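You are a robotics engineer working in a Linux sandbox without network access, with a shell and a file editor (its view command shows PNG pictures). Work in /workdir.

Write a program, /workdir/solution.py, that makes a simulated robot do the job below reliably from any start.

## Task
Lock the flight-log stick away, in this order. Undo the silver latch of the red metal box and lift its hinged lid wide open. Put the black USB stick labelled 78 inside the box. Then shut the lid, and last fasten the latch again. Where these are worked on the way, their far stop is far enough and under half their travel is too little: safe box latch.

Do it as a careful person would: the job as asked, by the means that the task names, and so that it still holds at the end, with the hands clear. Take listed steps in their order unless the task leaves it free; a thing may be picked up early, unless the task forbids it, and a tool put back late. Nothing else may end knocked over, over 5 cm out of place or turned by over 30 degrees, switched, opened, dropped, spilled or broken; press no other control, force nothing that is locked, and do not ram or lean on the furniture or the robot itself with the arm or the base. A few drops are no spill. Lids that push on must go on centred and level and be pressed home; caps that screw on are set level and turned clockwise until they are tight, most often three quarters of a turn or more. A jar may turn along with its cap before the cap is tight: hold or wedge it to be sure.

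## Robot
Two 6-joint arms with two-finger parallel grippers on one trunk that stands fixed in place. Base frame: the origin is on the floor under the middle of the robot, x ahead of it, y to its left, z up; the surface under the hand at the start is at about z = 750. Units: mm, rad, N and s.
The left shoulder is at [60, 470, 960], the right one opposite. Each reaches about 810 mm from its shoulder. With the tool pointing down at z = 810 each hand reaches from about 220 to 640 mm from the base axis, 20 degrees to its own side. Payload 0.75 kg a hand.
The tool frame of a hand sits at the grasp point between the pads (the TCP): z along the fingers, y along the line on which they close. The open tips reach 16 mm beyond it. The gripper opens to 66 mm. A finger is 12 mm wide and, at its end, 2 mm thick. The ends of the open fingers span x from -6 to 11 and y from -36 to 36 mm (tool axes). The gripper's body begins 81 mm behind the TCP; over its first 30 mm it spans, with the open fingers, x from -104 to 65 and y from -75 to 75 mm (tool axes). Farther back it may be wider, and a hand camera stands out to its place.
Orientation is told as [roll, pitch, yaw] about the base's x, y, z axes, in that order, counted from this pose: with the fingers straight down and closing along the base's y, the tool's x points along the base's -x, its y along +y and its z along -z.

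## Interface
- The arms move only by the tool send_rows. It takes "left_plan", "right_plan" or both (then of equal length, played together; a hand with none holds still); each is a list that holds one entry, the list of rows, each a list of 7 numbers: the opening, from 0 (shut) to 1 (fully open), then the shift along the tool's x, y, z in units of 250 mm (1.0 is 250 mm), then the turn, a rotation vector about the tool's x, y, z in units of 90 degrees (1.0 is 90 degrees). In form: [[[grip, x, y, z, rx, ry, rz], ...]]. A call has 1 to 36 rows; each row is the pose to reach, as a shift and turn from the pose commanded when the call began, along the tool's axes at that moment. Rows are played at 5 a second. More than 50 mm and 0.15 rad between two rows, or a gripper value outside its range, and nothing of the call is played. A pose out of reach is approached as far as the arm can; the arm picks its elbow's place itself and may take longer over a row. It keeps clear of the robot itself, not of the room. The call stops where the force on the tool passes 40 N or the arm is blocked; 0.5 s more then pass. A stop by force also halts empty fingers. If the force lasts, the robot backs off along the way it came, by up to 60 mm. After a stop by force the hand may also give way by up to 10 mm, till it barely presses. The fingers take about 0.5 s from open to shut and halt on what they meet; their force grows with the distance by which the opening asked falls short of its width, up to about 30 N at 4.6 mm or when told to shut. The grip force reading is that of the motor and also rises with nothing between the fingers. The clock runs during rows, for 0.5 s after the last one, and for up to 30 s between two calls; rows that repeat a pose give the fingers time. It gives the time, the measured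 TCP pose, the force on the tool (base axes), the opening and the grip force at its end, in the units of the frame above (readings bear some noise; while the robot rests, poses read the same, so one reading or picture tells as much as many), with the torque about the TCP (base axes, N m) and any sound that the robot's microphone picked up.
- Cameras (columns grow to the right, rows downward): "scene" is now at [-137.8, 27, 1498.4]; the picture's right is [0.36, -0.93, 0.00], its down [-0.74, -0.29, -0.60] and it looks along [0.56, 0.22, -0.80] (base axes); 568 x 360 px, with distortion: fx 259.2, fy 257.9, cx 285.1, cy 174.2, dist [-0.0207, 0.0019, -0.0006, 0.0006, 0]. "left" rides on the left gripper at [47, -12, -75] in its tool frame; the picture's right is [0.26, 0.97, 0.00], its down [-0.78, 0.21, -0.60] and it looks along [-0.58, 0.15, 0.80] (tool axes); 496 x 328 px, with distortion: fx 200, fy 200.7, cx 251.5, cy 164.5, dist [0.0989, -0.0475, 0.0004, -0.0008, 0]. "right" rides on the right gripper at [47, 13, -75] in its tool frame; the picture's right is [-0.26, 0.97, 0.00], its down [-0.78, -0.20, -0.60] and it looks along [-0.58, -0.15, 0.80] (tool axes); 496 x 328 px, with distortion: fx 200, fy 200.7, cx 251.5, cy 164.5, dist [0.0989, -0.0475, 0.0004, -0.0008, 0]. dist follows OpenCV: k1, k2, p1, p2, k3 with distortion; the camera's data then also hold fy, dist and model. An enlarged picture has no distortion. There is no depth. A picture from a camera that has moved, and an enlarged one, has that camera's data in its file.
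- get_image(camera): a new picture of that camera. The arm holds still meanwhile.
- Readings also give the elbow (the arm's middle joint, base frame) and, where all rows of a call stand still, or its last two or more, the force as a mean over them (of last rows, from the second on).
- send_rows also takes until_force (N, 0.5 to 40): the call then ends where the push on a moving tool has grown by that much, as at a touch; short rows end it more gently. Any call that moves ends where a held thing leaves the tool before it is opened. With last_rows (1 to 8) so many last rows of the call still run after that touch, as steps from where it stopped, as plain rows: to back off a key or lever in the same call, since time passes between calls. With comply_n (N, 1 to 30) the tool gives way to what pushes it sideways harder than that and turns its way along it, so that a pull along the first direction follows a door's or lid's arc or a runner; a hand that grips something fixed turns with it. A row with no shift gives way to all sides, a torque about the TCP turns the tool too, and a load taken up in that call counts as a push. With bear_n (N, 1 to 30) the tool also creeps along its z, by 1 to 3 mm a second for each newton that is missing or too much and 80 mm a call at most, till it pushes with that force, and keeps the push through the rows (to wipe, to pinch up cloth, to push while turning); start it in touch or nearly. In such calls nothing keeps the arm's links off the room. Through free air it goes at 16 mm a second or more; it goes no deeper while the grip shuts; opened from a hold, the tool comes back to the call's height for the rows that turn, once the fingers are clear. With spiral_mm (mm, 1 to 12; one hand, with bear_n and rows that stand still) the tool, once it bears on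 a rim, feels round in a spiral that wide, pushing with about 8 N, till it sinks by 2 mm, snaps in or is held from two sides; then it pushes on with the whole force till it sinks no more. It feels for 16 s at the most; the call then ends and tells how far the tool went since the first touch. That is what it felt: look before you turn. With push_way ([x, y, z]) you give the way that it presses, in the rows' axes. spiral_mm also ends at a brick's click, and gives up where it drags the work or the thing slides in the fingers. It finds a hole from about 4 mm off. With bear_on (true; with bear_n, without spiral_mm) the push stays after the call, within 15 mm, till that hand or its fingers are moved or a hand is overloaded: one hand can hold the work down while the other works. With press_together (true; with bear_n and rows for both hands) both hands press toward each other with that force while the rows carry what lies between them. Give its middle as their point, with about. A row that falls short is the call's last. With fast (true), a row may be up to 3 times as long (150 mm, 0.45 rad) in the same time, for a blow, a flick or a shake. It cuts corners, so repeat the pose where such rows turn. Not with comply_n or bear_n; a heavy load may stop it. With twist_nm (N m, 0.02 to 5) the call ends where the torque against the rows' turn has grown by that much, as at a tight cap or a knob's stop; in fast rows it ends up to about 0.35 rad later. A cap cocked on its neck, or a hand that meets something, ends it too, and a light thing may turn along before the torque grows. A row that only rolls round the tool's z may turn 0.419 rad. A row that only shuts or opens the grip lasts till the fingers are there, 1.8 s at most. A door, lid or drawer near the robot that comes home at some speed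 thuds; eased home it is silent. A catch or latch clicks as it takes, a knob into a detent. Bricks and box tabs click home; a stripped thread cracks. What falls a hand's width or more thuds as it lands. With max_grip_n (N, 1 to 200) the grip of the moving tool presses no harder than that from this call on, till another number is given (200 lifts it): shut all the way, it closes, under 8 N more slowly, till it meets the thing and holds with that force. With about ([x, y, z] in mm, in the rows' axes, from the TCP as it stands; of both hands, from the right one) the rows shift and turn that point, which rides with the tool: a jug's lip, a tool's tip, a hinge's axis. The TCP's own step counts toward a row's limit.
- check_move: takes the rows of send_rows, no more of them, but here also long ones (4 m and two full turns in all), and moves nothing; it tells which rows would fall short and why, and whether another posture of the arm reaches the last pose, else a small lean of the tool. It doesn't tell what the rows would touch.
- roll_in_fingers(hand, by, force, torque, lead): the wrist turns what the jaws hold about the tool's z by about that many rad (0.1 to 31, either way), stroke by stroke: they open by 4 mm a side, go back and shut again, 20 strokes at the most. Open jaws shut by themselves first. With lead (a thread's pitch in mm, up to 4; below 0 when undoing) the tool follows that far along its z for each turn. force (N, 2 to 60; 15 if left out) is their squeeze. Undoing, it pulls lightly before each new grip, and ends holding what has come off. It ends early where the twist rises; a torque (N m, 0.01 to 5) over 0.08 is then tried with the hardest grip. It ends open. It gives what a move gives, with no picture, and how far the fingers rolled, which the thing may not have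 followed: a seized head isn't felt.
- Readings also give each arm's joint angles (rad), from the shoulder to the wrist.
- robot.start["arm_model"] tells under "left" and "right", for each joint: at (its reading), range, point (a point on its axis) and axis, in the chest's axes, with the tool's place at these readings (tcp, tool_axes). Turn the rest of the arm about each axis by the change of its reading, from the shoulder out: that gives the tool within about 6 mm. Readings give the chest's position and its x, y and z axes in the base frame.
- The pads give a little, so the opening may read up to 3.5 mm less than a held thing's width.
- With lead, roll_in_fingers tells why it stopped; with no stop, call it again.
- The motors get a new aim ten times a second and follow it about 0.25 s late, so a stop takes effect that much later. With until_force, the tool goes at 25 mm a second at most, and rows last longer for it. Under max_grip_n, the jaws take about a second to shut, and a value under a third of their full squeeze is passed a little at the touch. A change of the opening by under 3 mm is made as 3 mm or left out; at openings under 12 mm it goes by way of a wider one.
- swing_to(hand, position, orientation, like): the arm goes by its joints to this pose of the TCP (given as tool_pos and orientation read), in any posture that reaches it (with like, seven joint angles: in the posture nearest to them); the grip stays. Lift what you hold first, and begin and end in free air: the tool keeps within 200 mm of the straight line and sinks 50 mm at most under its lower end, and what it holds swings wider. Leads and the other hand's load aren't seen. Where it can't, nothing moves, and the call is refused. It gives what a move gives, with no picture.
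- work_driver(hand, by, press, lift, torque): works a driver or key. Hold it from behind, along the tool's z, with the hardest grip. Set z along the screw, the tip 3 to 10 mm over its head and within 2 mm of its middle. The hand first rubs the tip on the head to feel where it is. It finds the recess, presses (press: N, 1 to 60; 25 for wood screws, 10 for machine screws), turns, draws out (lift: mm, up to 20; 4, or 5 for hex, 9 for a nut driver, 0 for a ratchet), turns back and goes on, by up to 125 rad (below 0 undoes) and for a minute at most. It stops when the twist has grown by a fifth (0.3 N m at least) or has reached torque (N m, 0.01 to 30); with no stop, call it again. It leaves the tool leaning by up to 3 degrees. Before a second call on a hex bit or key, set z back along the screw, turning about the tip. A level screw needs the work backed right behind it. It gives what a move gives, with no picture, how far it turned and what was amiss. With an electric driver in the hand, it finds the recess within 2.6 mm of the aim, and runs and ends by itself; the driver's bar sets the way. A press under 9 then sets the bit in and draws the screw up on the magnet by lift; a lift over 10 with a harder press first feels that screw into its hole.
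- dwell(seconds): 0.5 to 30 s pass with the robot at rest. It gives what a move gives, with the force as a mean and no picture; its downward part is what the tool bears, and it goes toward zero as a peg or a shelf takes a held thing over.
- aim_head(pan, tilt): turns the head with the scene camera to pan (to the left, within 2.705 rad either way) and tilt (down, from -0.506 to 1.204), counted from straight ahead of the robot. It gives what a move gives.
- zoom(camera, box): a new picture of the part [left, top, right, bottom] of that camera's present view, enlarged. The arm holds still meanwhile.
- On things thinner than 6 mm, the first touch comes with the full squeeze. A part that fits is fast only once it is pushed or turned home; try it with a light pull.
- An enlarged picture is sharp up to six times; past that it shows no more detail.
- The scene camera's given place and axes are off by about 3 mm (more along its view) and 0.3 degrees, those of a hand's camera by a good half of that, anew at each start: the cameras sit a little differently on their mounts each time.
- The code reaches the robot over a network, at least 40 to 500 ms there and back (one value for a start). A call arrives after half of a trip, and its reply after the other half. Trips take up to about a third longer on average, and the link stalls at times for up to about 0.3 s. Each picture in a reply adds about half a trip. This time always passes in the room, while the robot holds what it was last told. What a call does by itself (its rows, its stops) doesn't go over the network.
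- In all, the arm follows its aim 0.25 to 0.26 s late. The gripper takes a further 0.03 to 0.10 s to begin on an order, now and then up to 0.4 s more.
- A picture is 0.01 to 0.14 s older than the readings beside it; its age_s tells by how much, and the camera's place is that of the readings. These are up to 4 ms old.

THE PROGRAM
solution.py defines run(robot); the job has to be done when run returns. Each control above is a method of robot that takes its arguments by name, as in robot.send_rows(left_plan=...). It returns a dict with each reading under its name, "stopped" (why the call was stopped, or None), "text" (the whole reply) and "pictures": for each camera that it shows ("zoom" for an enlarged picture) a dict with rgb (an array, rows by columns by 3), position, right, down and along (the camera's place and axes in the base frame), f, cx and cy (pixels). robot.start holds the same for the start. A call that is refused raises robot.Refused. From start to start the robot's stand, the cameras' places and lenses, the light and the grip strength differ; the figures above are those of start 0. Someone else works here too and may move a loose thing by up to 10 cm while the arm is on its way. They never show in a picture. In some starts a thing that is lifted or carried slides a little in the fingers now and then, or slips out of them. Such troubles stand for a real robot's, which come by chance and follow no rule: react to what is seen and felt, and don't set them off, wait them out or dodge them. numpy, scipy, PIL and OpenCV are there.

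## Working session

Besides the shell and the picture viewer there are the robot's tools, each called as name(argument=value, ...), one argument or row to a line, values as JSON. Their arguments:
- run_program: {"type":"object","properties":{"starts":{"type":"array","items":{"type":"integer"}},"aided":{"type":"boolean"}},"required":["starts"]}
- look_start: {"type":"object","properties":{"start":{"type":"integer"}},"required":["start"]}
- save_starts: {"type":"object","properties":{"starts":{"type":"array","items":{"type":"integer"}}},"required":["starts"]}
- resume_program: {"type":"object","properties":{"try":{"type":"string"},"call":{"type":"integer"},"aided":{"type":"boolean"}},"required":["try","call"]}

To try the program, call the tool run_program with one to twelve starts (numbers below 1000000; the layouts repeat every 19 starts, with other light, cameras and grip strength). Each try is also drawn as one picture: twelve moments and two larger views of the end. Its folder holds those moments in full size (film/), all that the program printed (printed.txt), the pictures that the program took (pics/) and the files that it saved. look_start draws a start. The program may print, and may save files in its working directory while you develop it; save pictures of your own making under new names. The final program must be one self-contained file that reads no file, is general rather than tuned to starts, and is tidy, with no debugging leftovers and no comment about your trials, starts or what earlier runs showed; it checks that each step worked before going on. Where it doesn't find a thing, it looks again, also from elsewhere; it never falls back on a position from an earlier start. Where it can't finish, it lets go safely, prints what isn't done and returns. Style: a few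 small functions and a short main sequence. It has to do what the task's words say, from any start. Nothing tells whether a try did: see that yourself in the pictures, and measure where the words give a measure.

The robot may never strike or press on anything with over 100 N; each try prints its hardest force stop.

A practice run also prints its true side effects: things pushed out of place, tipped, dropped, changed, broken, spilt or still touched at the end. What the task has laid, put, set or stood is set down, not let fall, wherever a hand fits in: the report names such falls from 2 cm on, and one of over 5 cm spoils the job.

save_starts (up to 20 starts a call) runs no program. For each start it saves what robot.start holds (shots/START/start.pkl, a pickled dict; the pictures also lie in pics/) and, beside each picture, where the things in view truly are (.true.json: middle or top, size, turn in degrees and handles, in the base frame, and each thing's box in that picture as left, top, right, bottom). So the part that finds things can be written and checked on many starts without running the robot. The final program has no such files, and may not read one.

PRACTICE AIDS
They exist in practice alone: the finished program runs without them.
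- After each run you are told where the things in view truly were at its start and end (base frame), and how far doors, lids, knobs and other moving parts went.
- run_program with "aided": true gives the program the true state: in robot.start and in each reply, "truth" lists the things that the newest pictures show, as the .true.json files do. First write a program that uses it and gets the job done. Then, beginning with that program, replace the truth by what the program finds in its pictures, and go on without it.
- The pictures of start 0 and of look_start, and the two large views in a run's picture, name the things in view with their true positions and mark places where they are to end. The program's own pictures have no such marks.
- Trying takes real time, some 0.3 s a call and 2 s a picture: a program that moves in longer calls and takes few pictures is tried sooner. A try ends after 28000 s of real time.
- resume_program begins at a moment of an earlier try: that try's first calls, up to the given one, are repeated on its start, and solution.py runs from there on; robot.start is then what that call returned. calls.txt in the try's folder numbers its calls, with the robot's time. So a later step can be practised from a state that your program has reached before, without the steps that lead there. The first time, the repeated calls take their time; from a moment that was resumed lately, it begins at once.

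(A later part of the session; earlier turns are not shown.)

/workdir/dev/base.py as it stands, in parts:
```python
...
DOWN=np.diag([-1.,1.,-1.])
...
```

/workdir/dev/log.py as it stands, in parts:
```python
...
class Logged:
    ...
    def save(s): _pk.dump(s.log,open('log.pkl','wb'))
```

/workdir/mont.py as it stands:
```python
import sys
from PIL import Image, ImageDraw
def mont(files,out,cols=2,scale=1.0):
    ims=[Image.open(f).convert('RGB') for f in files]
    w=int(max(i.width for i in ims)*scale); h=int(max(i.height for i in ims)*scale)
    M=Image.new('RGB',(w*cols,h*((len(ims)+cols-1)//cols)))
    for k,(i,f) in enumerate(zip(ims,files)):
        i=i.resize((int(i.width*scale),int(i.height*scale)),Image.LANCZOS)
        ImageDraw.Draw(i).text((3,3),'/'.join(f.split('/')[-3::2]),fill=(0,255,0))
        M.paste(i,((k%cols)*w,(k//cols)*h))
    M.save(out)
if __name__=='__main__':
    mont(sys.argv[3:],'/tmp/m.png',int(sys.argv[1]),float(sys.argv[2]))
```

```bash
cd /workdir; ls runs/004_start0; cat > dev/kin.py <<'E'
import numpy as np
from scipy.spatial.transform import Rotation as Rot
J6=[0,1,3,4,5,6]
def fk(m,q,chest=np.array([0,0,960.])):
    R=np.eye(3); t=np.zeros(3); ax=[];pt=[]
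    for j in J6:
        a=np.array(m['axis'][j]); p=np.array(m['point'][j])
        ax.append(R@a); pt.append(R@p+t)
        S=Rot.from_rotvec(a*(q[j]-m['at'][j])).as_matrix()
        t=R@(p-S@p)+t; R=R@S
    tcp=R@m['tcp']+t; Rt=R@np.array(m['tool_axes']).T
    Jm=np.array([np.r_[np.cross(a,tcp-p),a] for a,p in zip(ax,pt)]).T
    return tcp+chest,Rt,Jm
E
cat > dev/a1.py <<'E'
import pickle,sys; sys.path.insert(0,'dev')
from base import *; from kin import *
np.set_printoptions(suppress=True,linewidth=200,precision=1)
log=pickle.load(open(sys.argv[1]+'/log.pkl','rb')); m=log[0][2]['arm_model']['left']
qp=np.array(log[0][2]['left_joint angles'])[J6]
for n,a,r in log:
    if n=='note' and a[0]=='cmd':
        _,cp,cR,r=a; q=np.array(r['left_joint angles']); p,R,Jm=fk(m,q)
        pm=np.array(r['left_tool_pos']); Rm=Rot.from_euler('xyz',r['left_orientation']).as_matrix()@DOWN
        e=np.linalg.solve(Jm,np.r_[pm-cp,Rot.from_matrix(Rm@cR.T).as_rotvec()])
        print(cp.round(0),(pm-cp),'fk',np.linalg.norm(p-pm).round(1),'dq',((q[J6]-qp)*1000).astype(int),'e',(e*1000).round().astype(int),'F',np.round(r['left_wrist_force']).astype(int)); qp=q[J6]
E
python3 dev/a1.py runs/004_start0
```

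```text
calls.txt
film
film.png
log.pkl
pics
printed.txt
solution.py
[ 272.   80. 1005.] [-0.5  3.1  1.6] fk 0.6 dq [ 219  346  -56   -5 -296  220] e [ 0 -9  7 -4  5  0] F [-8 16 -6]
[272.  80. 945.] [ 1.7 -2.5  7.8] fk 0.4 dq [   0   42  117    0 -171    0] e [  1  -2 -24  -5  18   2] F [ 2 -2  6]
[272.  80. 915.] [ 1.6 -2.1  8.8] fk 0.7 dq [  0  25  62   0 -88   0] e [  0  -7 -20  -3  17  -1] F [ 1 -3  5]
[282.  80. 915.] [-2.1  1.3  2.4] fk 0.4 dq [-14  14  -2   0  -2 -12] e [ 4 -9  5 -4  5  8] F [-9 15 -2]
[262.  80. 915.] [ 2.   0.  -5.6] fk 0.4 dq [ 32   0  30   0 -12  30] e [ -2  22 -14  -4  12  -1] F [  8 -15   0]
[272.  90. 915.] [-0.7 -1.3 -9.6] fk 0.4 dq [-24  -5  21   0  -8 -22] e [  5  31 -14  -4   9   8] F [  8 -17   0]
[272.  70. 915.] [0.2 2.7 1.5] fk 0.5 dq [ 16  15 -65   0  22  14] e [-2 -9  9 -4  1  0] F [-7 15 -3]
[272.  80. 935.] [ -1.7  -0.6 -15.2] fk 0.6 dq [-3 -3 -2  0 38 -2] e [ 6 36 -3 -4 -1  9] F [ 2 -5 -7]
[272.  80. 915.] [ 0.1 -1.9 -1.3] fk 0.7 dq [ -2  -4  24   0 -47  -1] e [  3  11 -12  -3   8   6] F [ 4 -9  3]
[272.  80. 925.] [ -0.6   1.6 -10.6] fk 0.7 dq [  -2    0   -3   -2   22 -782] e [ 2 23  2 -5  1 11] F [-2  6 -8]
[272.  80. 925.] [-0.4  1.1 -9.6] fk 0.4 dq [   0    0   -2   -2    0 -782] e [ 2 22  0 -7  1 13] F [ 4 -8 -2]
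[291. 170. 983.] [ 1.8 -3.6 -6.5] fk 0.5 dq [-154 -256  162    0   84 -163] e [  5  25 -10  -6  -4   8] F [ 10 -13   0]
[291. 170. 943.] [ 0.6 -0.9 -4.4] fk 0.4 dq [-164 -131  360  422 -484 -410] e [  3  21 -14 -13  14   8] F [ 10 -11  -1]
[291. 200. 953.] [ 2.5 -2.6 -2.9] fk 0.5 dq [-74 -79  51  14  42 -66] e [  5  20 -15  -9   2  10] F [ 10 -10  -1]
[291. 170. 983.] [-1.4  1.8  1.5] fk 0.8 dq [ 229  169 -387 -424  438  464] e [ -3 -15  14   5  -9  -4] F [-9 11 -5]
[292. 206. 965.] [ 1.  -3.1 -3.8] fk 0.5 dq [-58 -32 120  -3 -66 -57] e [  2  23 -15   3   8   1] F [ 10 -13   2]
[327. 155. 987.] [-1.   1.5 -0.1] fk 0.2 dq [  14  145 -281    0  117   12] e [-1 -8 11  0 -7 -2] F [-10  13  -6]
[317. 163. 997.] [ 2.3 -1.1 -8. ] fk 0.4 dq [  4 -16  14   0  20   5] e [-3 23 -4  1 -3 -6] F [ 12 -13   1]
[253. 190. 996.] [ 2.5 -2.5 -4.1] fk 0.6 dq [  91 -193  237   -2  -43   92] e [ -2  24 -15   0   6  -4] F [  9 -12   4]
[277. 193. 977.] [-0.6 -1.7  4.4] fk 0.4 dq [-53  22   8   0 -59 -52] e [  4 -10  -3   0  -1   4] F [ 0 -2  8]
[287. 141. 985.] [0.7 3.  1.8] fk 0.5 dq [  52  145 -203    0   68   50] e [ -6 -11   8   1  -2  -7] F [-8 14 -6]
[ 267.  151. 1013.] [ 4.4 -0.5 -7.8] fk 0.5 dq [ 24 -47   2   0  66  25] e [ -9  24  -5   0  -3 -11] F [ 6 -7 -2]
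[ 273.  169. 1031.] [ 1.1 -0.9 -8.5] fk 0.8 dq [-33 -46  -2  -2  50 -32] e [ 0 21  2 -1 -2  1] F [ 2 -4 -5]
[300. 174. 994.] [ 0.8 -1.   4.8] fk 0.6 dq [ -64   29   46    0 -107  -64] e [ 0 -8 -6 -1  0  0] F [ 1 -1  7]
[ 287.  163. 1002.] [ 1.4  2.  -0.6] fk 0.4 dq [ 41  -1 -10   0  20  38] e [-5 -5  8 -2 -7 -7] F [-8 12 -6]
[291. 162. 995.] [-1.1  1.   2. ] fk 0.6 dq [ -2  11  -2   0 -11   0] e [ 1 -8  3  0  2  1] F [-5  6  0]
[ 297.  172. 1001.] [ 0.8 -1.7 -3.9] fk 0.3 dq [-26   2   0   0   9 -26] e [ 2 12 -2 -1 -4  1] F [ 2 -4 -1]
[282. 171. 992.] [ 2.4 -1.8 -5.2] fk 0.8 dq [ 29  -7  43   0 -26  28] e [ -3  24 -14   0   7  -4] F [ 10 -13   3]
[ 282.  173. 1000.] [-0.1 -1.1 -9.4] fk 0.1 dq [  2 -11   4   0  12   1] e [ 3 23  3 -1 -4  1] F [ 4 -4 -5]
[ 293.  165. 1000.] [-1.8  0.6  0.7] fk 0.6 dq [-10   9 -45   0  10  -8] e [ 3 -9  9  0 -5  3] F [-10  11  -6]
[291. 170. 998.] [ 0.3 -1.9 -0.4] fk 0.3 dq [-4  0  8  0 -4 -5] e [ 3  6 -7 -1  1  3] F [ 5 -9  6]
[284. 176. 997.] [ 2.1 -0.6 -7.1] fk 0.4 dq [ -2 -13  46   0 -13   0] e [-4 22 -4  0  0 -4] F [ 11 -13   3]
[297. 164. 999.] [-2.2  2.3  0.3] fk 0.4 dq [ -1  21 -60   0  17  -2] e [  1 -13  16  -1  -7   1] F [-10  11  -6]
[ 285.  162. 1000.] [ 2.5 -0.5 -0.8] fk 0.3 dq [22  0  0  0  1 21] e [-4  5 -3  0 -4 -6] F [ 4 -4  1]
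[298. 178. 992.] [ 0.6 -2.9 -2.4] fk 0.3 dq [-45   0  32   0 -24 -46] e [  4  14 -10  -1   2   4] F [  7 -11   5]
[286. 160. 996.] [1.  1.  0.5] fk 0.3 dq [ 45   0 -22   0  12  46] e [-4 -4  4  0 -5 -6] F [-8 13 -6]
[295. 177. 989.] [ 0.9 -3.4 -2.2] fk 0.4 dq [-38   0  32   0 -22 -37] e [  4  17 -14  -1   5   4] F [  7 -10   5]
[285. 173. 999.] [ 1.2 -0.1 -9.4] fk 0.5 dq [ 21 -10   4   0  22  19] e [-2 24  1 -1 -2 -4] F [ 2 -2 -8]
[300. 163. 993.] [-2.5  1.1  0.7] fk 0.2 dq [ -9  29 -50   0   2  -7] e [ 4 -8  8 -1  1  4] F [-10  12  -5]
[299. 168. 995.] [ 0.4 -3.2 -1.4] fk 0.2 dq [-5  0  0  0  0 -5] e [ 5 10 -9 -1 -1  4] F [ 6 -9  5]
[299. 168. 998.] [-0.3 -2.  -4.9] fk 0.5 dq [0 0 0 0 4 0] e [ 5 12  1 -2 -5  5] F [ 1 -4 -3]
[ 299.  168. 1001.] [-1.2 -0.6 -7.4] fk 0.6 dq [-2  0  0  0 11 -2] e [ 3 15  5  0 -3  3] F [-2  2 -8]
[ 299.  168. 1004.] [-0.8  0.1 -8.4] fk 0.3 dq [ 0  0 -7  0  8  0] e [ 2 17  7 -1 -3  2] F [-2  1 -9]
[ 299.  168. 1007.] [-0.8 -0.1 -9. ] fk 0.5 dq [ 0 -2 -6  0  8  0] e [ 2 17  9  0 -5  2] F [-3  2 -9]
[ 299.  168. 1010.] [-0.4 -0.3 -9. ] fk 0.6 dq [ -2   0 -10   0  10  -1] e [ 2 18  6 -1 -4  2] F [-3  4 -8]
[ 299.  168. 1013.] [ 0.2 -0.5 -9.1] fk 0.5 dq [ 0  0 -8  0 11  0] e [ 1 20  5 -1 -4  1] F [-1  2 -8]
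[ 299.  168. 1016.] [ 0.2 -0.4 -9.3] fk 0.2 dq [ 0  0 -9  0 10  0] e [ 1 21  4 -1 -1  1] F [-3  3 -8]
[ 299.  168. 1019.] [  0.   -0.5 -10.2] fk 0.3 dq [ 0  0 -6  0  8  0] e [ 1 22  6 -1 -4  1] F [ -1   1 -10]
[ 299.  168. 1016.] [ 0.9  0.1 -7.1] fk 0.6 dq [-3  0 -2  0  0 -4] e [-2 20 -2 -1  6 -2] F [ 5 -7  0]
[ 299.  168. 1013.] [ 2.  -1.3 -3.7] fk 0.6 dq [ 0 -1  0  0 -8  0] e [ -2  19 -12   0   8  -2] F [  9 -11   4]
[ 299.  168. 1010.] [ 1.9 -1.3 -4. ] fk 0.7 dq [  0   0  10   0 -14   0] e [-2 17 -8  0  3 -2] F [  9 -11   5]
[ 299.  168. 1007.] [ 1.9 -0.9 -3.1] fk 0.4 dq [ 0  0 10  0 -8  0] e [-2 14 -8 -2  4 -2] F [  9 -11   6]
[ 299.  168. 1004.] [ 1.5 -0.9 -2.4] fk 0.5 dq [ 0  0  6  0 -9  0] e [-1 12 -8  0  4 -2] F [  8 -11   5]
[ 299.  168. 1001.] [ 2.1 -1.5 -0.7] fk 0.7 dq [  0   0   6   0 -10   0] e [ -1  11 -12  -1   6  -1] F [ 6 -8  4]
[299. 168. 998.] [ 2.  -1.4  0.2] fk 0.9 dq [ 0  0  7  0 -6  0] e [ -1  10 -14  -1   8  -1] F [ 7 -8  5]
[299. 168. 995.] [ 1.3 -0.9 -0.3] fk 0.7 dq [  2   0  12   0 -13   0] e [-1  8 -9 -1  6 -1] F [ 8 -9  6]
[299. 168. 992.] [ 1.3 -0.7  0.1] fk 0.4 dq [ 0  0  6  0 -9  0] e [-1  5 -7 -1  4 -1] F [ 6 -7  7]
[299. 168. 989.] [ 1.2 -0.6  0.7] fk 0.5 dq [  0   0   9   0 -11   0] e [-1  3 -6 -2  2 -1] F [ 5 -7  6]
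[299. 168. 986.] [ 1.  -0.4  2. ] fk 0.7 dq [ 0  0  6  0 -6  0] e [-1  1 -8 -2  6 -1] F [ 6 -6  6]
[299. 168. 983.] [ 0.9 -0.2  1.8] fk 0.6 dq [  0   0  10   0 -14   0] e [-1 -2 -3 -1  1 -1] F [ 5 -6  6]
[301. 168. 983.] [-1.2 -0.2  1.6] fk 0.8 dq [0 0 2 0 0 0] e [ 3 -6  3 -1 -1  3] F [-1  0  3]
[303. 168. 983.] [-1.8  0.7  1.4] fk 0.7 dq [-4  0  0  0  0 -3] e [  3 -10   8  -1  -3   3] F [-6  6 -2]
[305. 168. 983.] [-2.6  1.1  1.2] fk 0.5 dq [-5  1 -2  0  0 -4] e [  5 -11  10  -3  -3   5] F [-11  12  -5]
[307. 168. 983.] [-2.6  0.8  1.4] fk 0.6 dq [-2  4 -4  0  0 -3] e [  4 -11  10  -1  -4   5] F [-10  11  -6]
[309. 168. 983.] [-2.3  1.5  1.5] fk 0.4 dq [-7  2 -5  0  2 -5] e [  3 -13  12  -1  -4   3] F [-10  12  -6]
[311. 168. 983.] [-1.6  0.9  1.3] fk 0.6 dq [-5  7 -8  0  2 -5] e [  2 -10   8  -1  -4   2] F [-10  10  -5]
[313. 168. 983.] [-1.8  1.5  1. ] fk 0.7 dq [-4  2 -4  0  0 -3] e [  2 -11  12  -1  -5   2] F [-11  12  -6]
[315. 168. 983.] [-1.7  0.6  1.4] fk 0.4 dq [ -1   7 -10   0   4  -2] e [ 3 -8  6 -2 -1  4] F [-10  11  -5]
[313. 168. 983.] [0.5 0.5 1.3] fk 0.5 dq [-2  2  0  0  0 -2] e [-1 -3  0 -2  0  0] F [-6  7 -3]
[311. 168. 983.] [2.1 0.  1. ] fk 0.3 dq [2 0 0 0 0 0] e [-3  1 -5 -2  1 -5] F [1 1 2]
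[309. 168. 983.] [ 2.  -0.8  0.4] fk 0.6 dq [5 0 2 0 0 5] e [-2  5 -8 -2  2 -4] F [ 6 -6  5]
[307. 168. 983.] [ 1.8 -0.4 -1.6] fk 0.7 dq [ 3  0  6  0 -2  4] e [-3  9 -7 -1  4 -5] F [ 8 -8  5]
[305. 168. 983.] [ 2.  -0.4 -2.9] fk 0.4 dq [6 0 5 0 0 4] e [-3 13 -7 -1  3 -4] F [ 10 -10   4]
[303. 168. 983.] [ 2.3 -1.1 -3.8] fk 0.7 dq [ 3 -2  2  0 -2  4] e [-2 17 -9 -2  3 -3] F [  9 -10   4]
[301. 168. 983.] [ 2.7 -0.9 -4.9] fk 0.2 dq [4 0 6 0 0 1] e [ -4  20 -11   0   4  -6] F [ 10 -12   3]
[299. 168. 983.] [ 2.7 -0.8 -6.3] fk 0.3 dq [3 0 5 0 0 6] e [-4 23 -9 -1  3 -5] F [ 13 -14   2]
```

```bash
cd /workdir; python3 mont.py 3 1.1 $(ls runs/004_start[012]/pics/*zoom.png | awk 'NR%4!=1')
```

```text
(no output)
```

View /tmp/m.png

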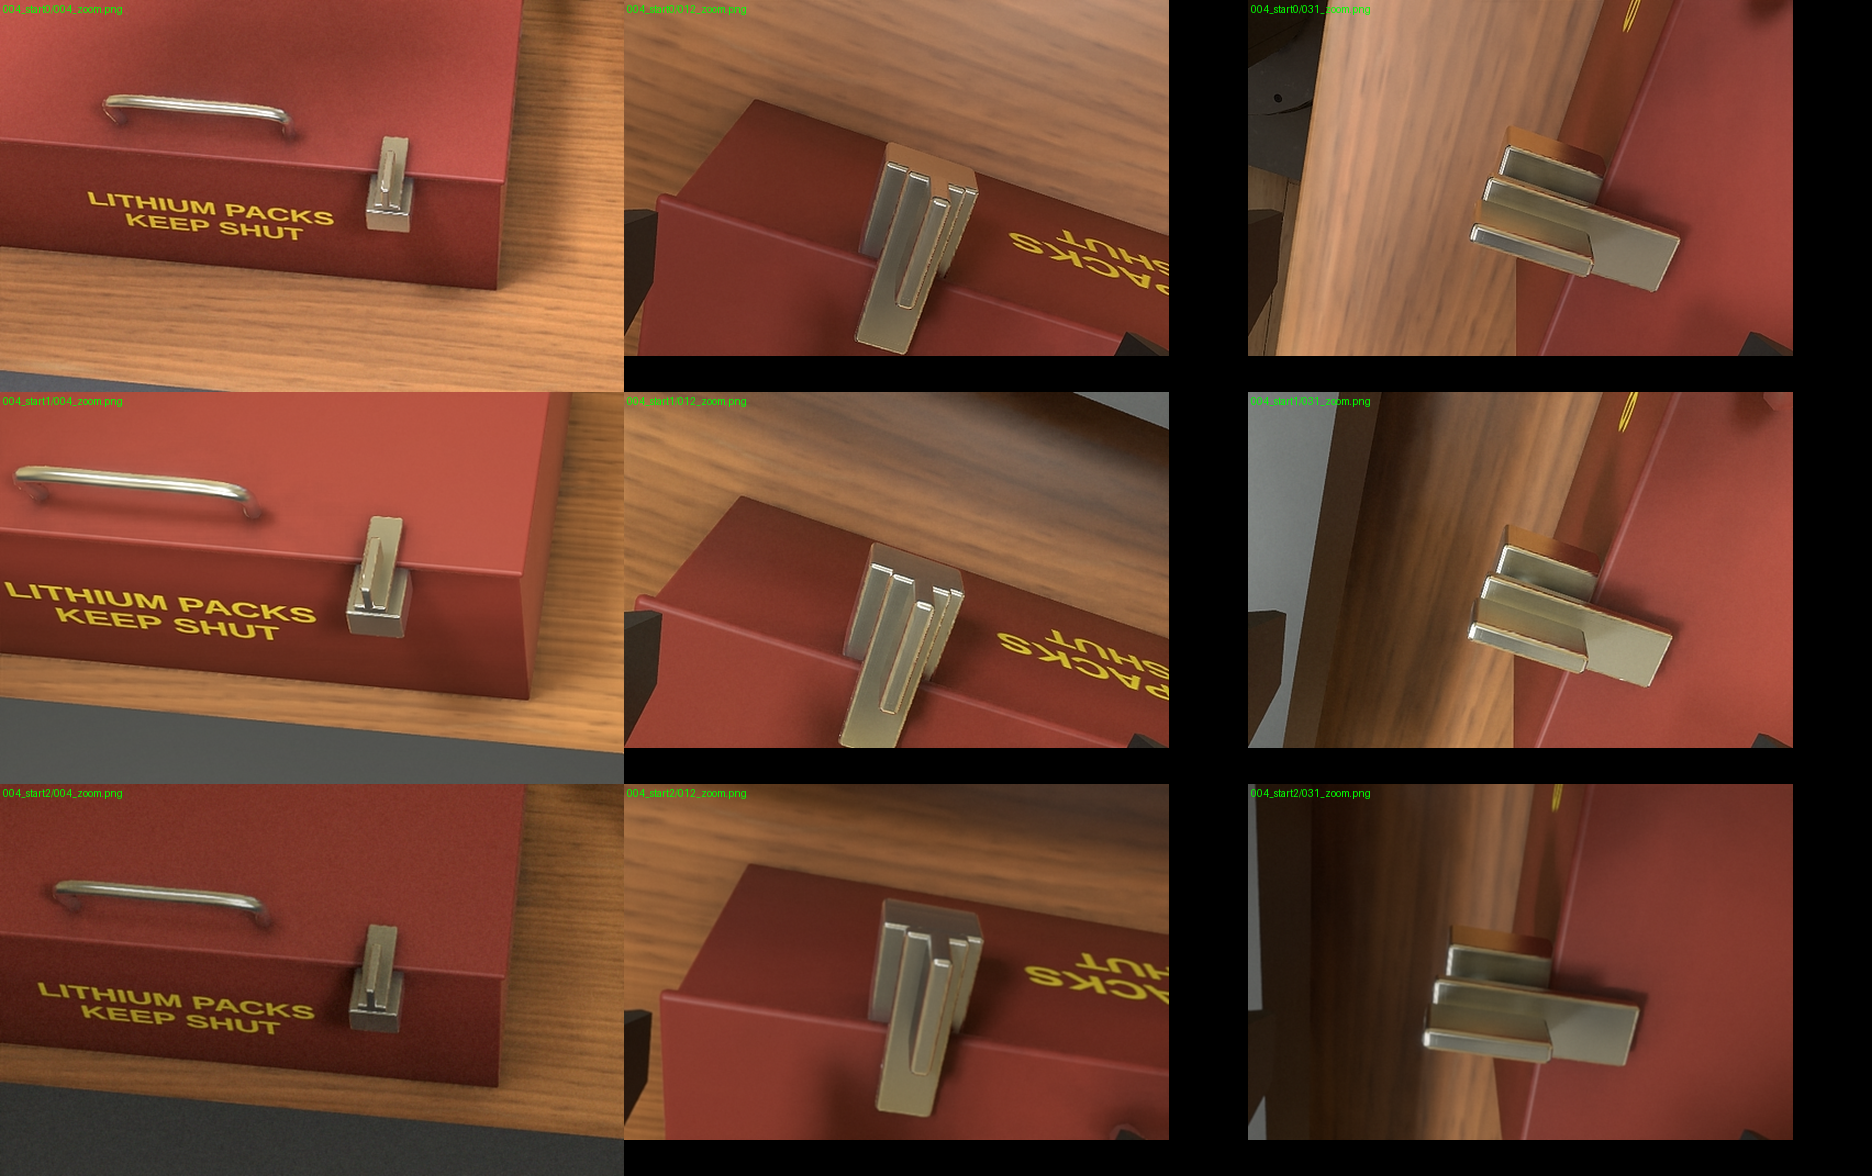

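```bash
cd /workdir; python3 - <<'E'
from PIL import Image
a=Image.open('runs/002_start0/pics/003_zoom.png')
a.crop((240,110,420,280)).resize((900,850),Image.BICUBIC).save('/tmp/a.png')
b=Image.open('runs/004_start0/pics/031_zoom.png').crop((180,90,420,290)).resize((960,800),Image.BICUBIC)
M=Image.new('RGB',(1860,850)); M.paste(Image.open('/tmp/a.png'),(0,0)); M.paste(b,(900,0)); M.save('/tmp/m.png')
E
```

```text
(no output)
```

View /tmp/m.png

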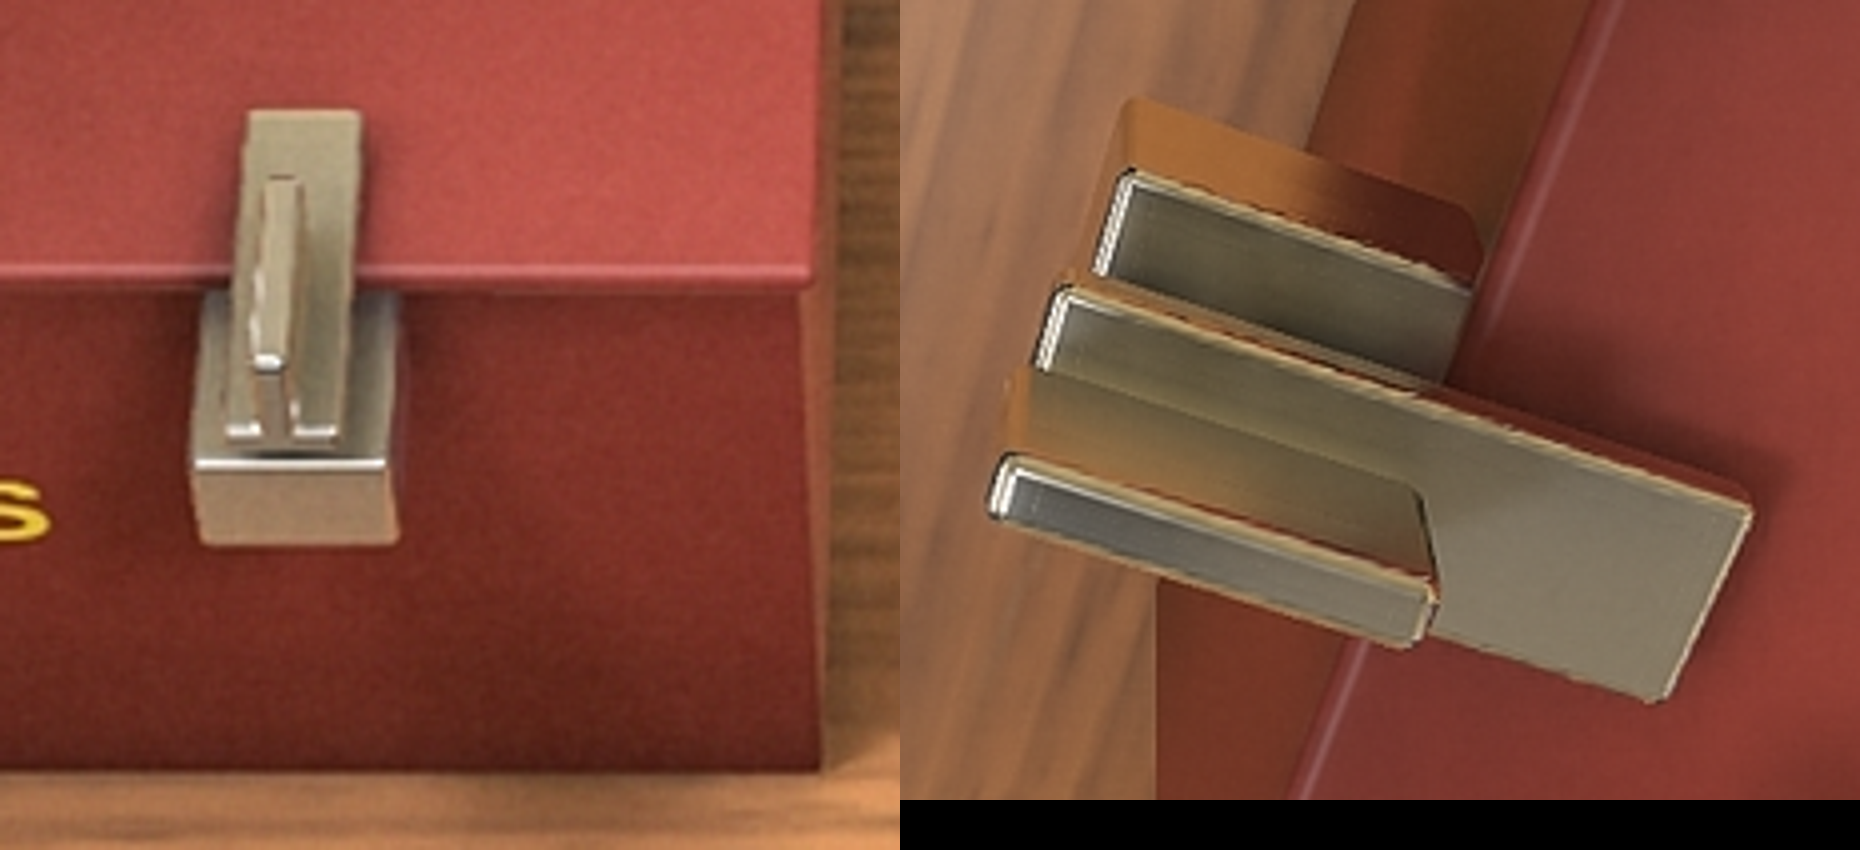

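```bash
cd /workdir; cat > dev/u.py <<'E'
import json,numpy as np,cv2
np.set_printoptions(suppress=True,linewidth=200,precision=1)
def load(f):
    p={k:(np.array(v) if isinstance(v,list) else v) for k,v in json.load(open(f.replace('.png','.json'))).items()}
    p['rgb']=cv2.imread(f)[:,:,::-1].copy(); return p
def back(p,u,v,z=None,x=None):
    d=p['along']+(u-p['cx'])/p['f']*p['right']+(v-p['cy'])/p['f']*p['down']
    return p['position']+d*((z-p['position'][2])/d[2] if z is not None else (x-p['position'][0])/d[0])
E
python3 - <<'E'
import sys; sys.path.insert(0,'dev')
from u import *
p=load('runs/002_start0/pics/003_zoom.png')
f=lambda u,v,z:back(p,240+u/5-.5,110+v/5-.5,z)
for n,u,v,z in [('lid FR',812,268,853),('wall bottom R',822,772,750),('tongue far L',246,110,858),('tongue far R',362,110,858),('tongue near L',226,436,858),('R',338,436,858),('block top L',194,466,853),('R',388,466,853),('fin near L',250,366,873),('R',286,366,873),('fin far',286,178,873)]:
    print(n,f(u,v,z))
for u,v in [(29,118),(198,119),(110,113),(110,126)]: print(back(p,u,v,883))
for u,v in [(42,137),(202,137)]: print(back(p,u,v,853))
p=load('runs/002_start0/pics/004_zoom.png')
for u,v,z in [(914,274,853),(1299,274,853),(1303,100,853),(968,100,853),(954,340,750),(1299,341,750)]:
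    print(back(p,(u-738)/1.3-.5,v/1.3-.5,z))
E
```

```text
lid FR [291.3  26.7 853. ]
wall bottom R [292.2  28.4 750. ]
tongue far L [307.   84.2 858. ]
tongue far R [307.   72.5 858. ]
tongue near L [268.8  83.4 858. ]
R [268.8  72.5 858. ]
block top L [268.5  87.  853. ]
R [268.4  67.9 853. ]
fin near L [267.4  79.8 873. ]
R [267.4  76.3 873. ]
fin far [288.9  77.7 873. ]
[298.2 208.7 883. ]
[297.5 125.9 883. ]
[301.1 169.5 883. ]
[293.4 168.3 883. ]
[307.2 210.  853. ]
[307.1 128.7 853. ]
[291.6 309.8 853. ]
[291.2  26.4 853. ]
[464.5  26.8 853. ]
[464.9 310.2 853. ]
[294.9 309.5 750. ]
[293.6  29.2 750. ]
```

```bash
cd /workdir; cat > dev/a2.py <<'E'
import pickle,sys,glob; sys.path.insert(0,'dev')
from u import *
fs=[f'shots/{i}/pics/000_left.png' for i in (1,2,5,8,10,13)]+sorted(glob.glob('runs/004_start2/pics/*left.png'))[1::4][:3]
out=[]
for f in fs:
    p=load(f); a=cv2.GaussianBlur(p['rgb'].astype(np.float32),(0,0),1)+4
    r=np.log(a[...,0]/a[...,1]); g=np.log(a[...,1]/a[...,2])
    v=np.clip((r-g*0.7)*255,0,255).astype(np.uint8)
    out.append(np.vstack([p['rgb'][:,:,::-1],cv2.applyColorMap(v,cv2.COLORMAP_JET)]))
M=np.vstack([np.hstack(out[0:4]),np.hstack(out[5:9])]); cv2.imwrite('/tmp/m.png',cv2.resize(M,None,fx=.8,fy=.8,interpolation=cv2.INTER_AREA))
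E
python3 dev/a2.py
```

```text
(no output)
```

View /tmp/m.png

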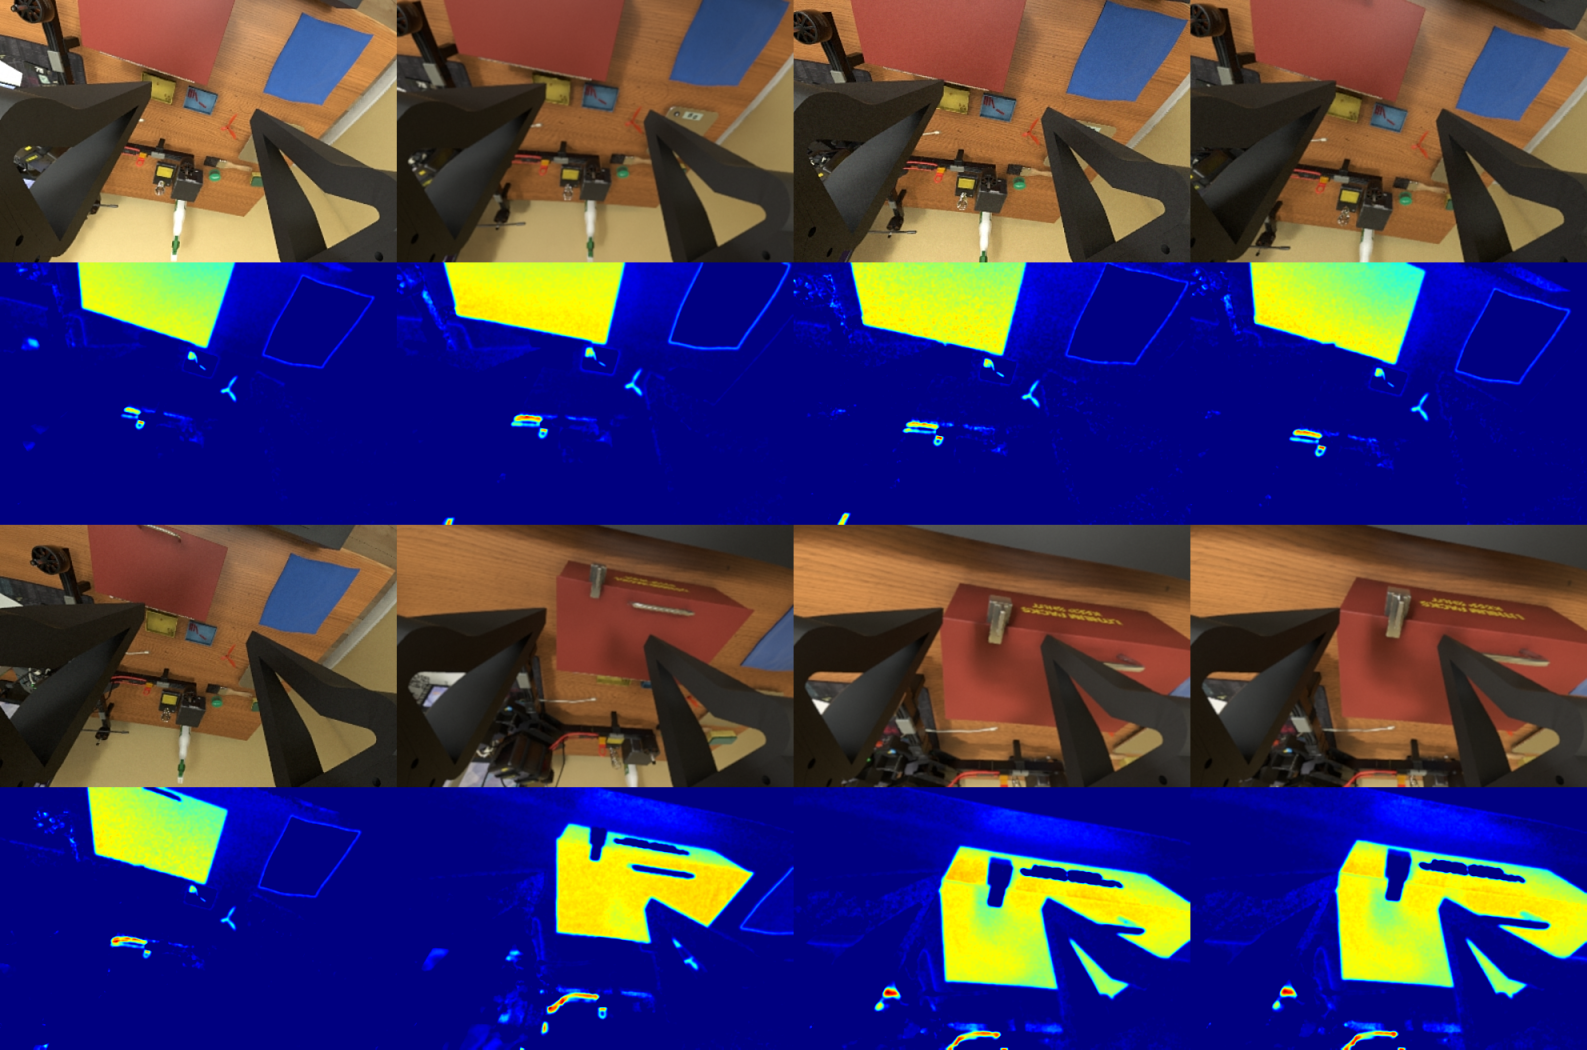

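```bash
cd /workdir; cat > dev/vis.py <<'E'
import itertools
import cv2
import numpy as np
from scipy.ndimage import map_coordinates
from scipy.optimize import least_squares
from scipy.spatial.transform import Rotation as Rot

# box frame: origin in the middle of the body's rim, x to the back, z up
BODY = np.array([[-85, -140, -100], [85, 140, 0.]])
LID = np.array([[-87, -142, 0.], [87, 142, 3]])
HINGE = np.array([88., 0, 0])
PIVOT = np.array([-98., -90, 5])
BAR = np.array([-79., 0, 33])

def pose(position=(0, 0, 0), rotvec=(0, 0, 0)):
    T = np.eye(4)
    T[:3, :3], T[:3, 3] = Rot.from_rotvec(rotvec).as_matrix(), position
    return T
def apply(T, points):
    return np.asarray(points, float) @ T[:3, :3].T + T[:3, 3]
def about(point, rotvec):
    return pose(point, rotvec) @ pose(-np.asarray(point, float))
def camera_pose(pic):
    T = np.eye(4)
    T[:3, :3] = Rot.from_matrix(np.c_[pic['right'], pic['down'], pic['along']]).as_matrix()
    T[:3, 3] = pic['position']
    return T
def lens(pic):
    K = np.array([[pic['f'], 0, pic['cx']], [0, pic.get('fy', pic['f']), pic['cy']], [0, 0, 1.]])
    return K, np.array(pic.get('dist', np.zeros(5)), float)
def rays(pic, pixels):
    flat = cv2.undistortPoints(np.reshape(pixels, (-1, 1, 2)).astype(float), *lens(pic))[:, 0]
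    d = np.c_[flat, np.ones(len(flat))]
    return d / np.linalg.norm(d, axis=1, keepdims=True)
def project(pic, points):
    return cv2.projectPoints(np.reshape(points, (-1, 3)).astype(float), np.zeros(3), np.zeros(3), *lens(pic))[0][:, 0]
def redness(rgb):
    r, g, b = np.log(cv2.GaussianBlur(rgb.astype(np.float32), (0, 0), 1) + 4).transpose(2, 0, 1)
    return r - g - 0.7 * (g - b)
def red_outline(pic):
    rgb = pic['rgb']
    mask = cv2.morphologyEx((redness(rgb) > 0.27).astype(np.uint8), cv2.MORPH_OPEN, np.ones((3, 3), np.uint8))
    contours = cv2.findContours(mask, cv2.RETR_EXTERNAL, cv2.CHAIN_APPROX_NONE)[0]
    largest = max(map(cv2.contourArea, contours), default=0)
    P=[];N=[]
    for c in contours:
        if cv2.contourArea(c) < 0.15*largest: continue
        c = c[:, 0].astype(float)
        t = np.roll(c, -3, 0) - np.roll(c, 3, 0)
        P.append(c); N.append(np.c_[-t[:, 1], t[:, 0]] / (np.linalg.norm(t, axis=1, keepdims=True) + 1e-9))
    P=np.vstack(P)[::2]; N=np.vstack(N)[::2]
    steps = np.linspace(-3.5, 3.5, 15)
    at = P[:, None] + steps[:, None] * N[:, None]
    col = np.stack([map_coordinates(rgb[..., k].astype(float), [at[..., 1], at[..., 0]], order=1, cval=np.nan) for k in range(3)], -1)
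    inner, outer = col[:, :2].mean(1), col[:, -2:].mean(1)
    d = inner - outer
    share = np.einsum('psk,pk->ps', col - outer[:, None], d) / ((d * d).sum(1, keepdims=True) + 1e-9)
    P = P + N * (share.clip(-.2, 1.2).mean(1, keepdims=True) - 0.5) * 7.5
    keep = (outer[:, 0] > 0.5 * inner[:, 0])
    return P[keep]
CORNERS = np.array(list(itertools.product((0, 1), repeat=3)))
EDGES = np.array([(i, j) for i, j in itertools.combinations(range(8), 2) if abs(CORNERS[i] - CORNERS[j]).sum() == 1])
def outside(directions, T, block):
    c = apply(T, block[CORNERS, [0, 1, 2]])
    n = np.cross(c[EDGES[:, 0]], c[EDGES[:, 1]])
    n = np.vstack([n, -n]) / np.tile(np.linalg.norm(n, axis=1), 2)[:, None]
    n = n[(n @ c.T).max(1) < 1e-6]
    return (directions @ n.T).max(1) if len(n) else np.full(len(directions), -1.)
def fit_box(pic, seen, lid=0., slack=(10, 0.1), body=BODY, lidb=LID, pivot=None):
    """seen: guess of box pose in camera frame"""
    d = rays(pic, red_outline(pic))
    pivot = np.linalg.inv(seen)[:3,3] if pivot is None else pivot
    def place(x): return seen @ pose(x[:3]) @ about(pivot, x[3:6])
    def miss(x):
        T = place(x)
        return pic['f'] * np.minimum(outside(d, T, body), outside(d, T @ about(HINGE, (0, lid, 0)), lidb))
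    x = np.zeros(6); sig=np.repeat(slack, 3)
    for scale in (20, 8, 3, 1):
        def res(x):
            m = miss(x); s=np.where(m>0,scale*2,scale)
            return np.r_[np.sign(m) * s/scale*np.sqrt(np.log1p((m / s) ** 2)), 2*x / sig]
        x = least_squares(res, x, x_scale=sig, max_nfev=15).x
    m = miss(x)
    return place(x), m, d
E
cat > dev/a3.py <<'E'
import pickle,sys,time; sys.path.insert(0,'dev')
from vis import *
from base import DOWN
np.set_printoptions(suppress=True,linewidth=200,precision=1)
def draw(pic,T,m,d,lid=0):
    im=cv2.resize(pic['rgb'][:,:,::-1],None,fx=1,fy=1).copy()
    for q,e in zip(project(pic,d),m): cv2.circle(im,tuple(np.round(q).astype(int)),0,(0,255,0) if abs(e)<1 else (255,0,0),-1)
    return im
if __name__=='__main__':
  for run in sys.argv[1:]:
    log=pickle.load(open(run+'/log.pkl','rb'))
    piv=[t for t in log[0][2]['truth'] if t['name']=='safe box latch'][0]['pivot']
    B=pose(np.array(piv)-PIVOT); ims=[]
    for n,a,r in log[1:]:
        if n=='note': continue
        if 'left_tool_pos' in r: last=r
        for c,pic in r['pictures'].items():
            if c=='zoom' and (a['camera']!='scene' or pic['f']>1000): continue
            C=camera_pose(pic); t0=time.time()
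            tcp=np.array(last['left_tool_pos'])
            T,m,d=fit_box(pic,np.linalg.inv(C)@B,pivot=tcp-B[:3,3] if c=='left' else None,slack=(10,.1) if c=='left' else (4,.006))
            E=B@np.linalg.inv(T)@np.linalg.inv(C)   # read -> true
            pt=tcp if c=='left' else np.array(piv,float)
            print(c,tcp,np.degrees(last['left_orientation']).round(),'true-read',apply(E,pt)-pt,np.degrees(Rot.from_matrix(E[:3,:3]).as_rotvec()),'n',len(m),'in',(abs(m)<1).mean().round(2),'rms',np.sqrt(np.mean(m[abs(m)<2]**2)).round(2),round(time.time()-t0,2))
            if c=='left': ims.append(draw(pic,T,m,d))
  ims=[ims[i] for i in (0,2,9,10,11,12)]
  cv2.imwrite('/tmp/m.png',np.vstack([np.hstack(ims[:3]),np.hstack(ims[3:])]))
E
python3 dev/a3.py runs/004_start[012]
```

```text
scene [ 279.4  218.1 1125.2] [ 0.  0. -0.] true-read [-5.1  0.1 -2.1] [-0.1  0.2  0.1] n 203 in 0.63 rms 0.43 0.05
zoom [ 279.4  218.1 1125.2] [ 0.  0. -0.] true-read [-6.9  1.   1.1] [-0.3  0.2  0.2] n 439 in 0.89 rms 0.54 0.05
left [ 271.5   83.1 1006.6] [ 0. -0.  0.] true-read [-2.4 -2.8  3. ] [-1.7  0.3  2.1] n 310 in 0.67 rms 0.4 0.06
left [273.7  77.5 952.8] [-0. -0.  0.] true-read [-2.6 -4.2  1.9] [-1.4 -0.   2.3] n 357 in 0.77 rms 0.3 0.05
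left [273.6  77.9 923.8] [-0. -0. -0.] true-read [-3.3 -3.8  0.4] [-1.6 -0.5  2.4] n 339 in 0.82 rms 0.33 0.05
left [279.9  81.3 917.4] [ 0. -0.  0.] true-read [-2.4 -3.9  1. ] [-1.5 -0.2  2.4] n 340 in 0.82 rms 0.31 0.05
left [264.   80.  909.4] [1. 0. 0.] true-read [-1.5 -4.5  1.8] [-1.4  0.1  2.5] n 411 in 0.71 rms 0.26 0.06
left [271.3  88.7 905.4] [1. 1. 0.] true-read [-1.5 -4.3  1.9] [-1.4  0.1  2.5] n 371 in 0.75 rms 0.26 0.05
left [272.2  72.7 916.5] [ 0. -0.  0.] true-read [-2.4 -3.7  1.3] [-1.6 -0.1  2.4] n 361 in 0.79 rms 0.3 0.05
left [270.3  79.4 919.8] [2. 1. 0.] true-read [-3.2 -4.1  0. ] [-1.5 -0.5  2.4] n 354 in 0.79 rms 0.28 0.05
left [272.1  78.1 913.7] [0. 0. 0.] true-read [-2.2 -4.1  1.5] [-1.5 -0.1  2.4] n 357 in 0.78 rms 0.27 0.05
left [271.4  81.6 914.4] [  1.   1. -45.] true-read [-2.6 -4.9  0.4] [-1.3 -0.2  2.8] n 482 in 0.35 rms 0.44 0.08
left [271.6  81.1 915.4] [ -0.   1. -90.] true-read [-2.9 -3.4  1.5] [-1.6 -0.1  2.5] n 244 in 0.45 rms 0.41 0.06
left [292.8 166.4 976.5] [ -0.   1. -90.] true-read [-1.1 -0.8  2.6] [-1.8  0.1  2.1] n 220 in 0.91 rms 0.39 0.04
left [291.6 169.1 938.6] [ -1. -24. -90.] true-read [  4.8 -13.2   9.9] [8.3 3.1 2.8] n 351 in 0.15 rms 1.06 0.08
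left [293.5 197.4 950.1] [ -0. -24. -90.] true-read [-1.  19.9  4.9] [-0.   0.3  3. ] n 196 in 0.67 rms 0.63 0.07
scene [ 314.8  325.4 1176.2] [0. 1. 0.] true-read [-0.7 -9.6 -4.5] [-0.4  0.1 -0.3] n 254 in 0.56 rms 0.45 0.04
zoom [ 314.8  325.4 1176.2] [0. 1. 0.] true-read [-0.4 -8.2 -4.8] [-0.3  0.1 -0.2] n 531 in 0.85 rms 0.6 0.05
left [ 222.4  132.2 1009.6] [-0. -0. -0.] true-read [-1.5 -1.3  3.8] [-1.5  0.5  2.5] n 305 in 0.65 rms 0.43 0.05
left [221.9 130.4 950.7] [-0. -1. -0.] true-read [-2.  -2.8  2.4] [-1.1  0.2  2.7] n 344 in 0.77 rms 0.32 0.04
left [222.  130.1 919.6] [-0. -1. -0.] true-read [-2.5 -3.3  0.9] [-1.2 -0.2  2.8] n 345 in 0.81 rms 0.27 0.05
left [229.  133.7 914.2] [ 0. -0. -0.] true-read [-2.2 -2.9  1.3] [-1.1 -0.   2.8] n 346 in 0.81 rms 0.3 0.05
left [214.1 130.8 910. ] [ 1.  0. -0.] true-read [-1.1 -3.2  2.4] [-1.1  0.4  2.9] n 415 in 0.69 rms 0.27 0.05
left [221.9 139.3 907.7] [1. 0. 0.] true-read [-2.  -3.3  1.6] [-1.   0.   2.8] n 374 in 0.75 rms 0.28 0.06
left [222.4 124.5 915. ] [ 0. -0.  0.] true-read [-1.9 -3.2  1.8] [-1.1  0.1  2.8] n 349 in 0.81 rms 0.25 0.05
left [220.7 132.5 922.5] [2. 0. 0.] true-read [-2.5 -3.1  0.8] [-1.1 -0.3  2.7] n 340 in 0.78 rms 0.26 0.04
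left [223.7 128.8 919.2] [ 0. -0.  0.] true-read [-2.5 -3.1  0.8] [-1.2 -0.2  2.8] n 348 in 0.81 rms 0.28 0.05
left [222.1 132.9 918.5] [  1.   1. -45.] true-read [-3.1 -3.4  0.9] [-0.9 -0.   3.2] n 577 in 0.32 rms 0.41 0.09
left [222.  132.4 919.2] [  0.   1. -90.] true-read [-3.4 -2.5  1.8] [-0.7  0.1  3.1] n 241 in 0.46 rms 0.4 0.06
left [240.4 217.2 979. ] [  0.   1. -90.] true-read [-5.6 -2.2  5.8] [-0.5  0.2  3.7] n 216 in 0.81 rms 0.61 0.06
left [241.9 219.7 940.7] [ -0. -24. -90.] true-read [-6.8 -5.1  7.4] [1.1 0.9 5.5] n 297 in 0.39 rms 0.8 0.07
left [242.6 247.7 950.1] [  0. -25. -90.] true-read [-4.8 -0.1  7.8] [0.3 1.3 4.7] n 189 in 0.75 rms 0.62 0.07
scene [ 320.7  269.5 1125.2] [0. 0. 0.] true-read [ 0.8 -6.7 -2.1] [-0.3  0.  -0.1] n 253 in 0.54 rms 0.46 0.04
zoom [ 320.7  269.5 1125.2] [0. 0. 0.] true-read [ 1.6 -5.2 -2.2] [-0.4  0.  -0.2] n 468 in 0.94 rms 0.5 0.04
left [ 219.9   84.1 1007.4] [ 1. -0. -0.] true-read [-0.8 -2.2  3. ] [ 0.1 -3.7 -4.9] n 342 in 0.66 rms 0.39 0.05
left [221.6  79.1 953. ] [-0. -1. -0.] true-read [-2.  -4.2  1.5] [ 0.4 -3.9 -5.4] n 352 in 0.84 rms 0.26 0.04
left [222.   77.2 922.9] [-0. -1. -0.] true-read [-2.4 -4.7 -0.5] [ 0.5 -4.  -5.7] n 448 in 0.64 rms 0.35 0.07
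left [230.6  80.5 917.7] [ 0. -0. -0.] true-read [-2.  -4.4  0.2] [ 0.4 -3.9 -5.7] n 471 in 0.6 rms 0.31 0.06
left [215.   78.9 912.8] [ 1. -0.  0.] true-read [-1.9 -5.6 -0.6] [ 0.6 -3.8 -5.7] n 337 in 0.87 rms 0.25 0.07
left [221.2  88.5 906. ] [2. 0. 0.] true-read [-2.1 -5.4 -1. ] [ 0.8 -3.9 -5.8] n 349 in 0.85 rms 0.22 0.06
left [224.6  72.6 916.5] [ 0. -1.  0.] true-read [-2.2 -4.8 -0.3] [ 0.6 -3.9 -5.7] n 460 in 0.62 rms 0.26 0.08
left [222.5  78.6 919.8] [2. 0. 0.] true-read [-2.5 -4.6 -0.7] [ 0.4 -4.  -5.7] n 439 in 0.65 rms 0.34 0.07
left [222.5  79.1 911. ] [ 1. -0.  0.] true-read [-1.7 -5.8 -0.8] [ 0.8 -3.9 -5.6] n 367 in 0.8 rms 0.26 0.07
left [221.6  82.6 912.3] [  1.   1. -45.] true-read [-0.9 -4.  -0. ] [ 0.7 -3.5 -5.6] n 377 in 0.38 rms 0.32 0.09
left [221.8  81.8 914.2] [ -0.   2. -90.] true-read [ 0.3 -5.2  2.6] [ 2.  -2.9 -4.7] n 203 in 0.44 rms 0.6 0.06
left [243.2 168.9 976. ] [ -0.   1. -90.] true-read [2.6 1.8 2.3] [ 0.6 -3.3 -5.5] n 230 in 0.93 rms 0.3 0.04
left [240.3 170.2 938.2] [ -1. -24. -90.] true-read [ 6.7 12.6 13. ] [ 3.2  0.6 -5.9] n 311 in 0.4 rms 0.7 0.09
left [241.4 197.2 948.6] [ -0. -25. -90.] true-read [10.4 13.1 15.6] [ 4.1  1.8 -5.8] n 209 in 0.59 rms 0.8 0.06
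```

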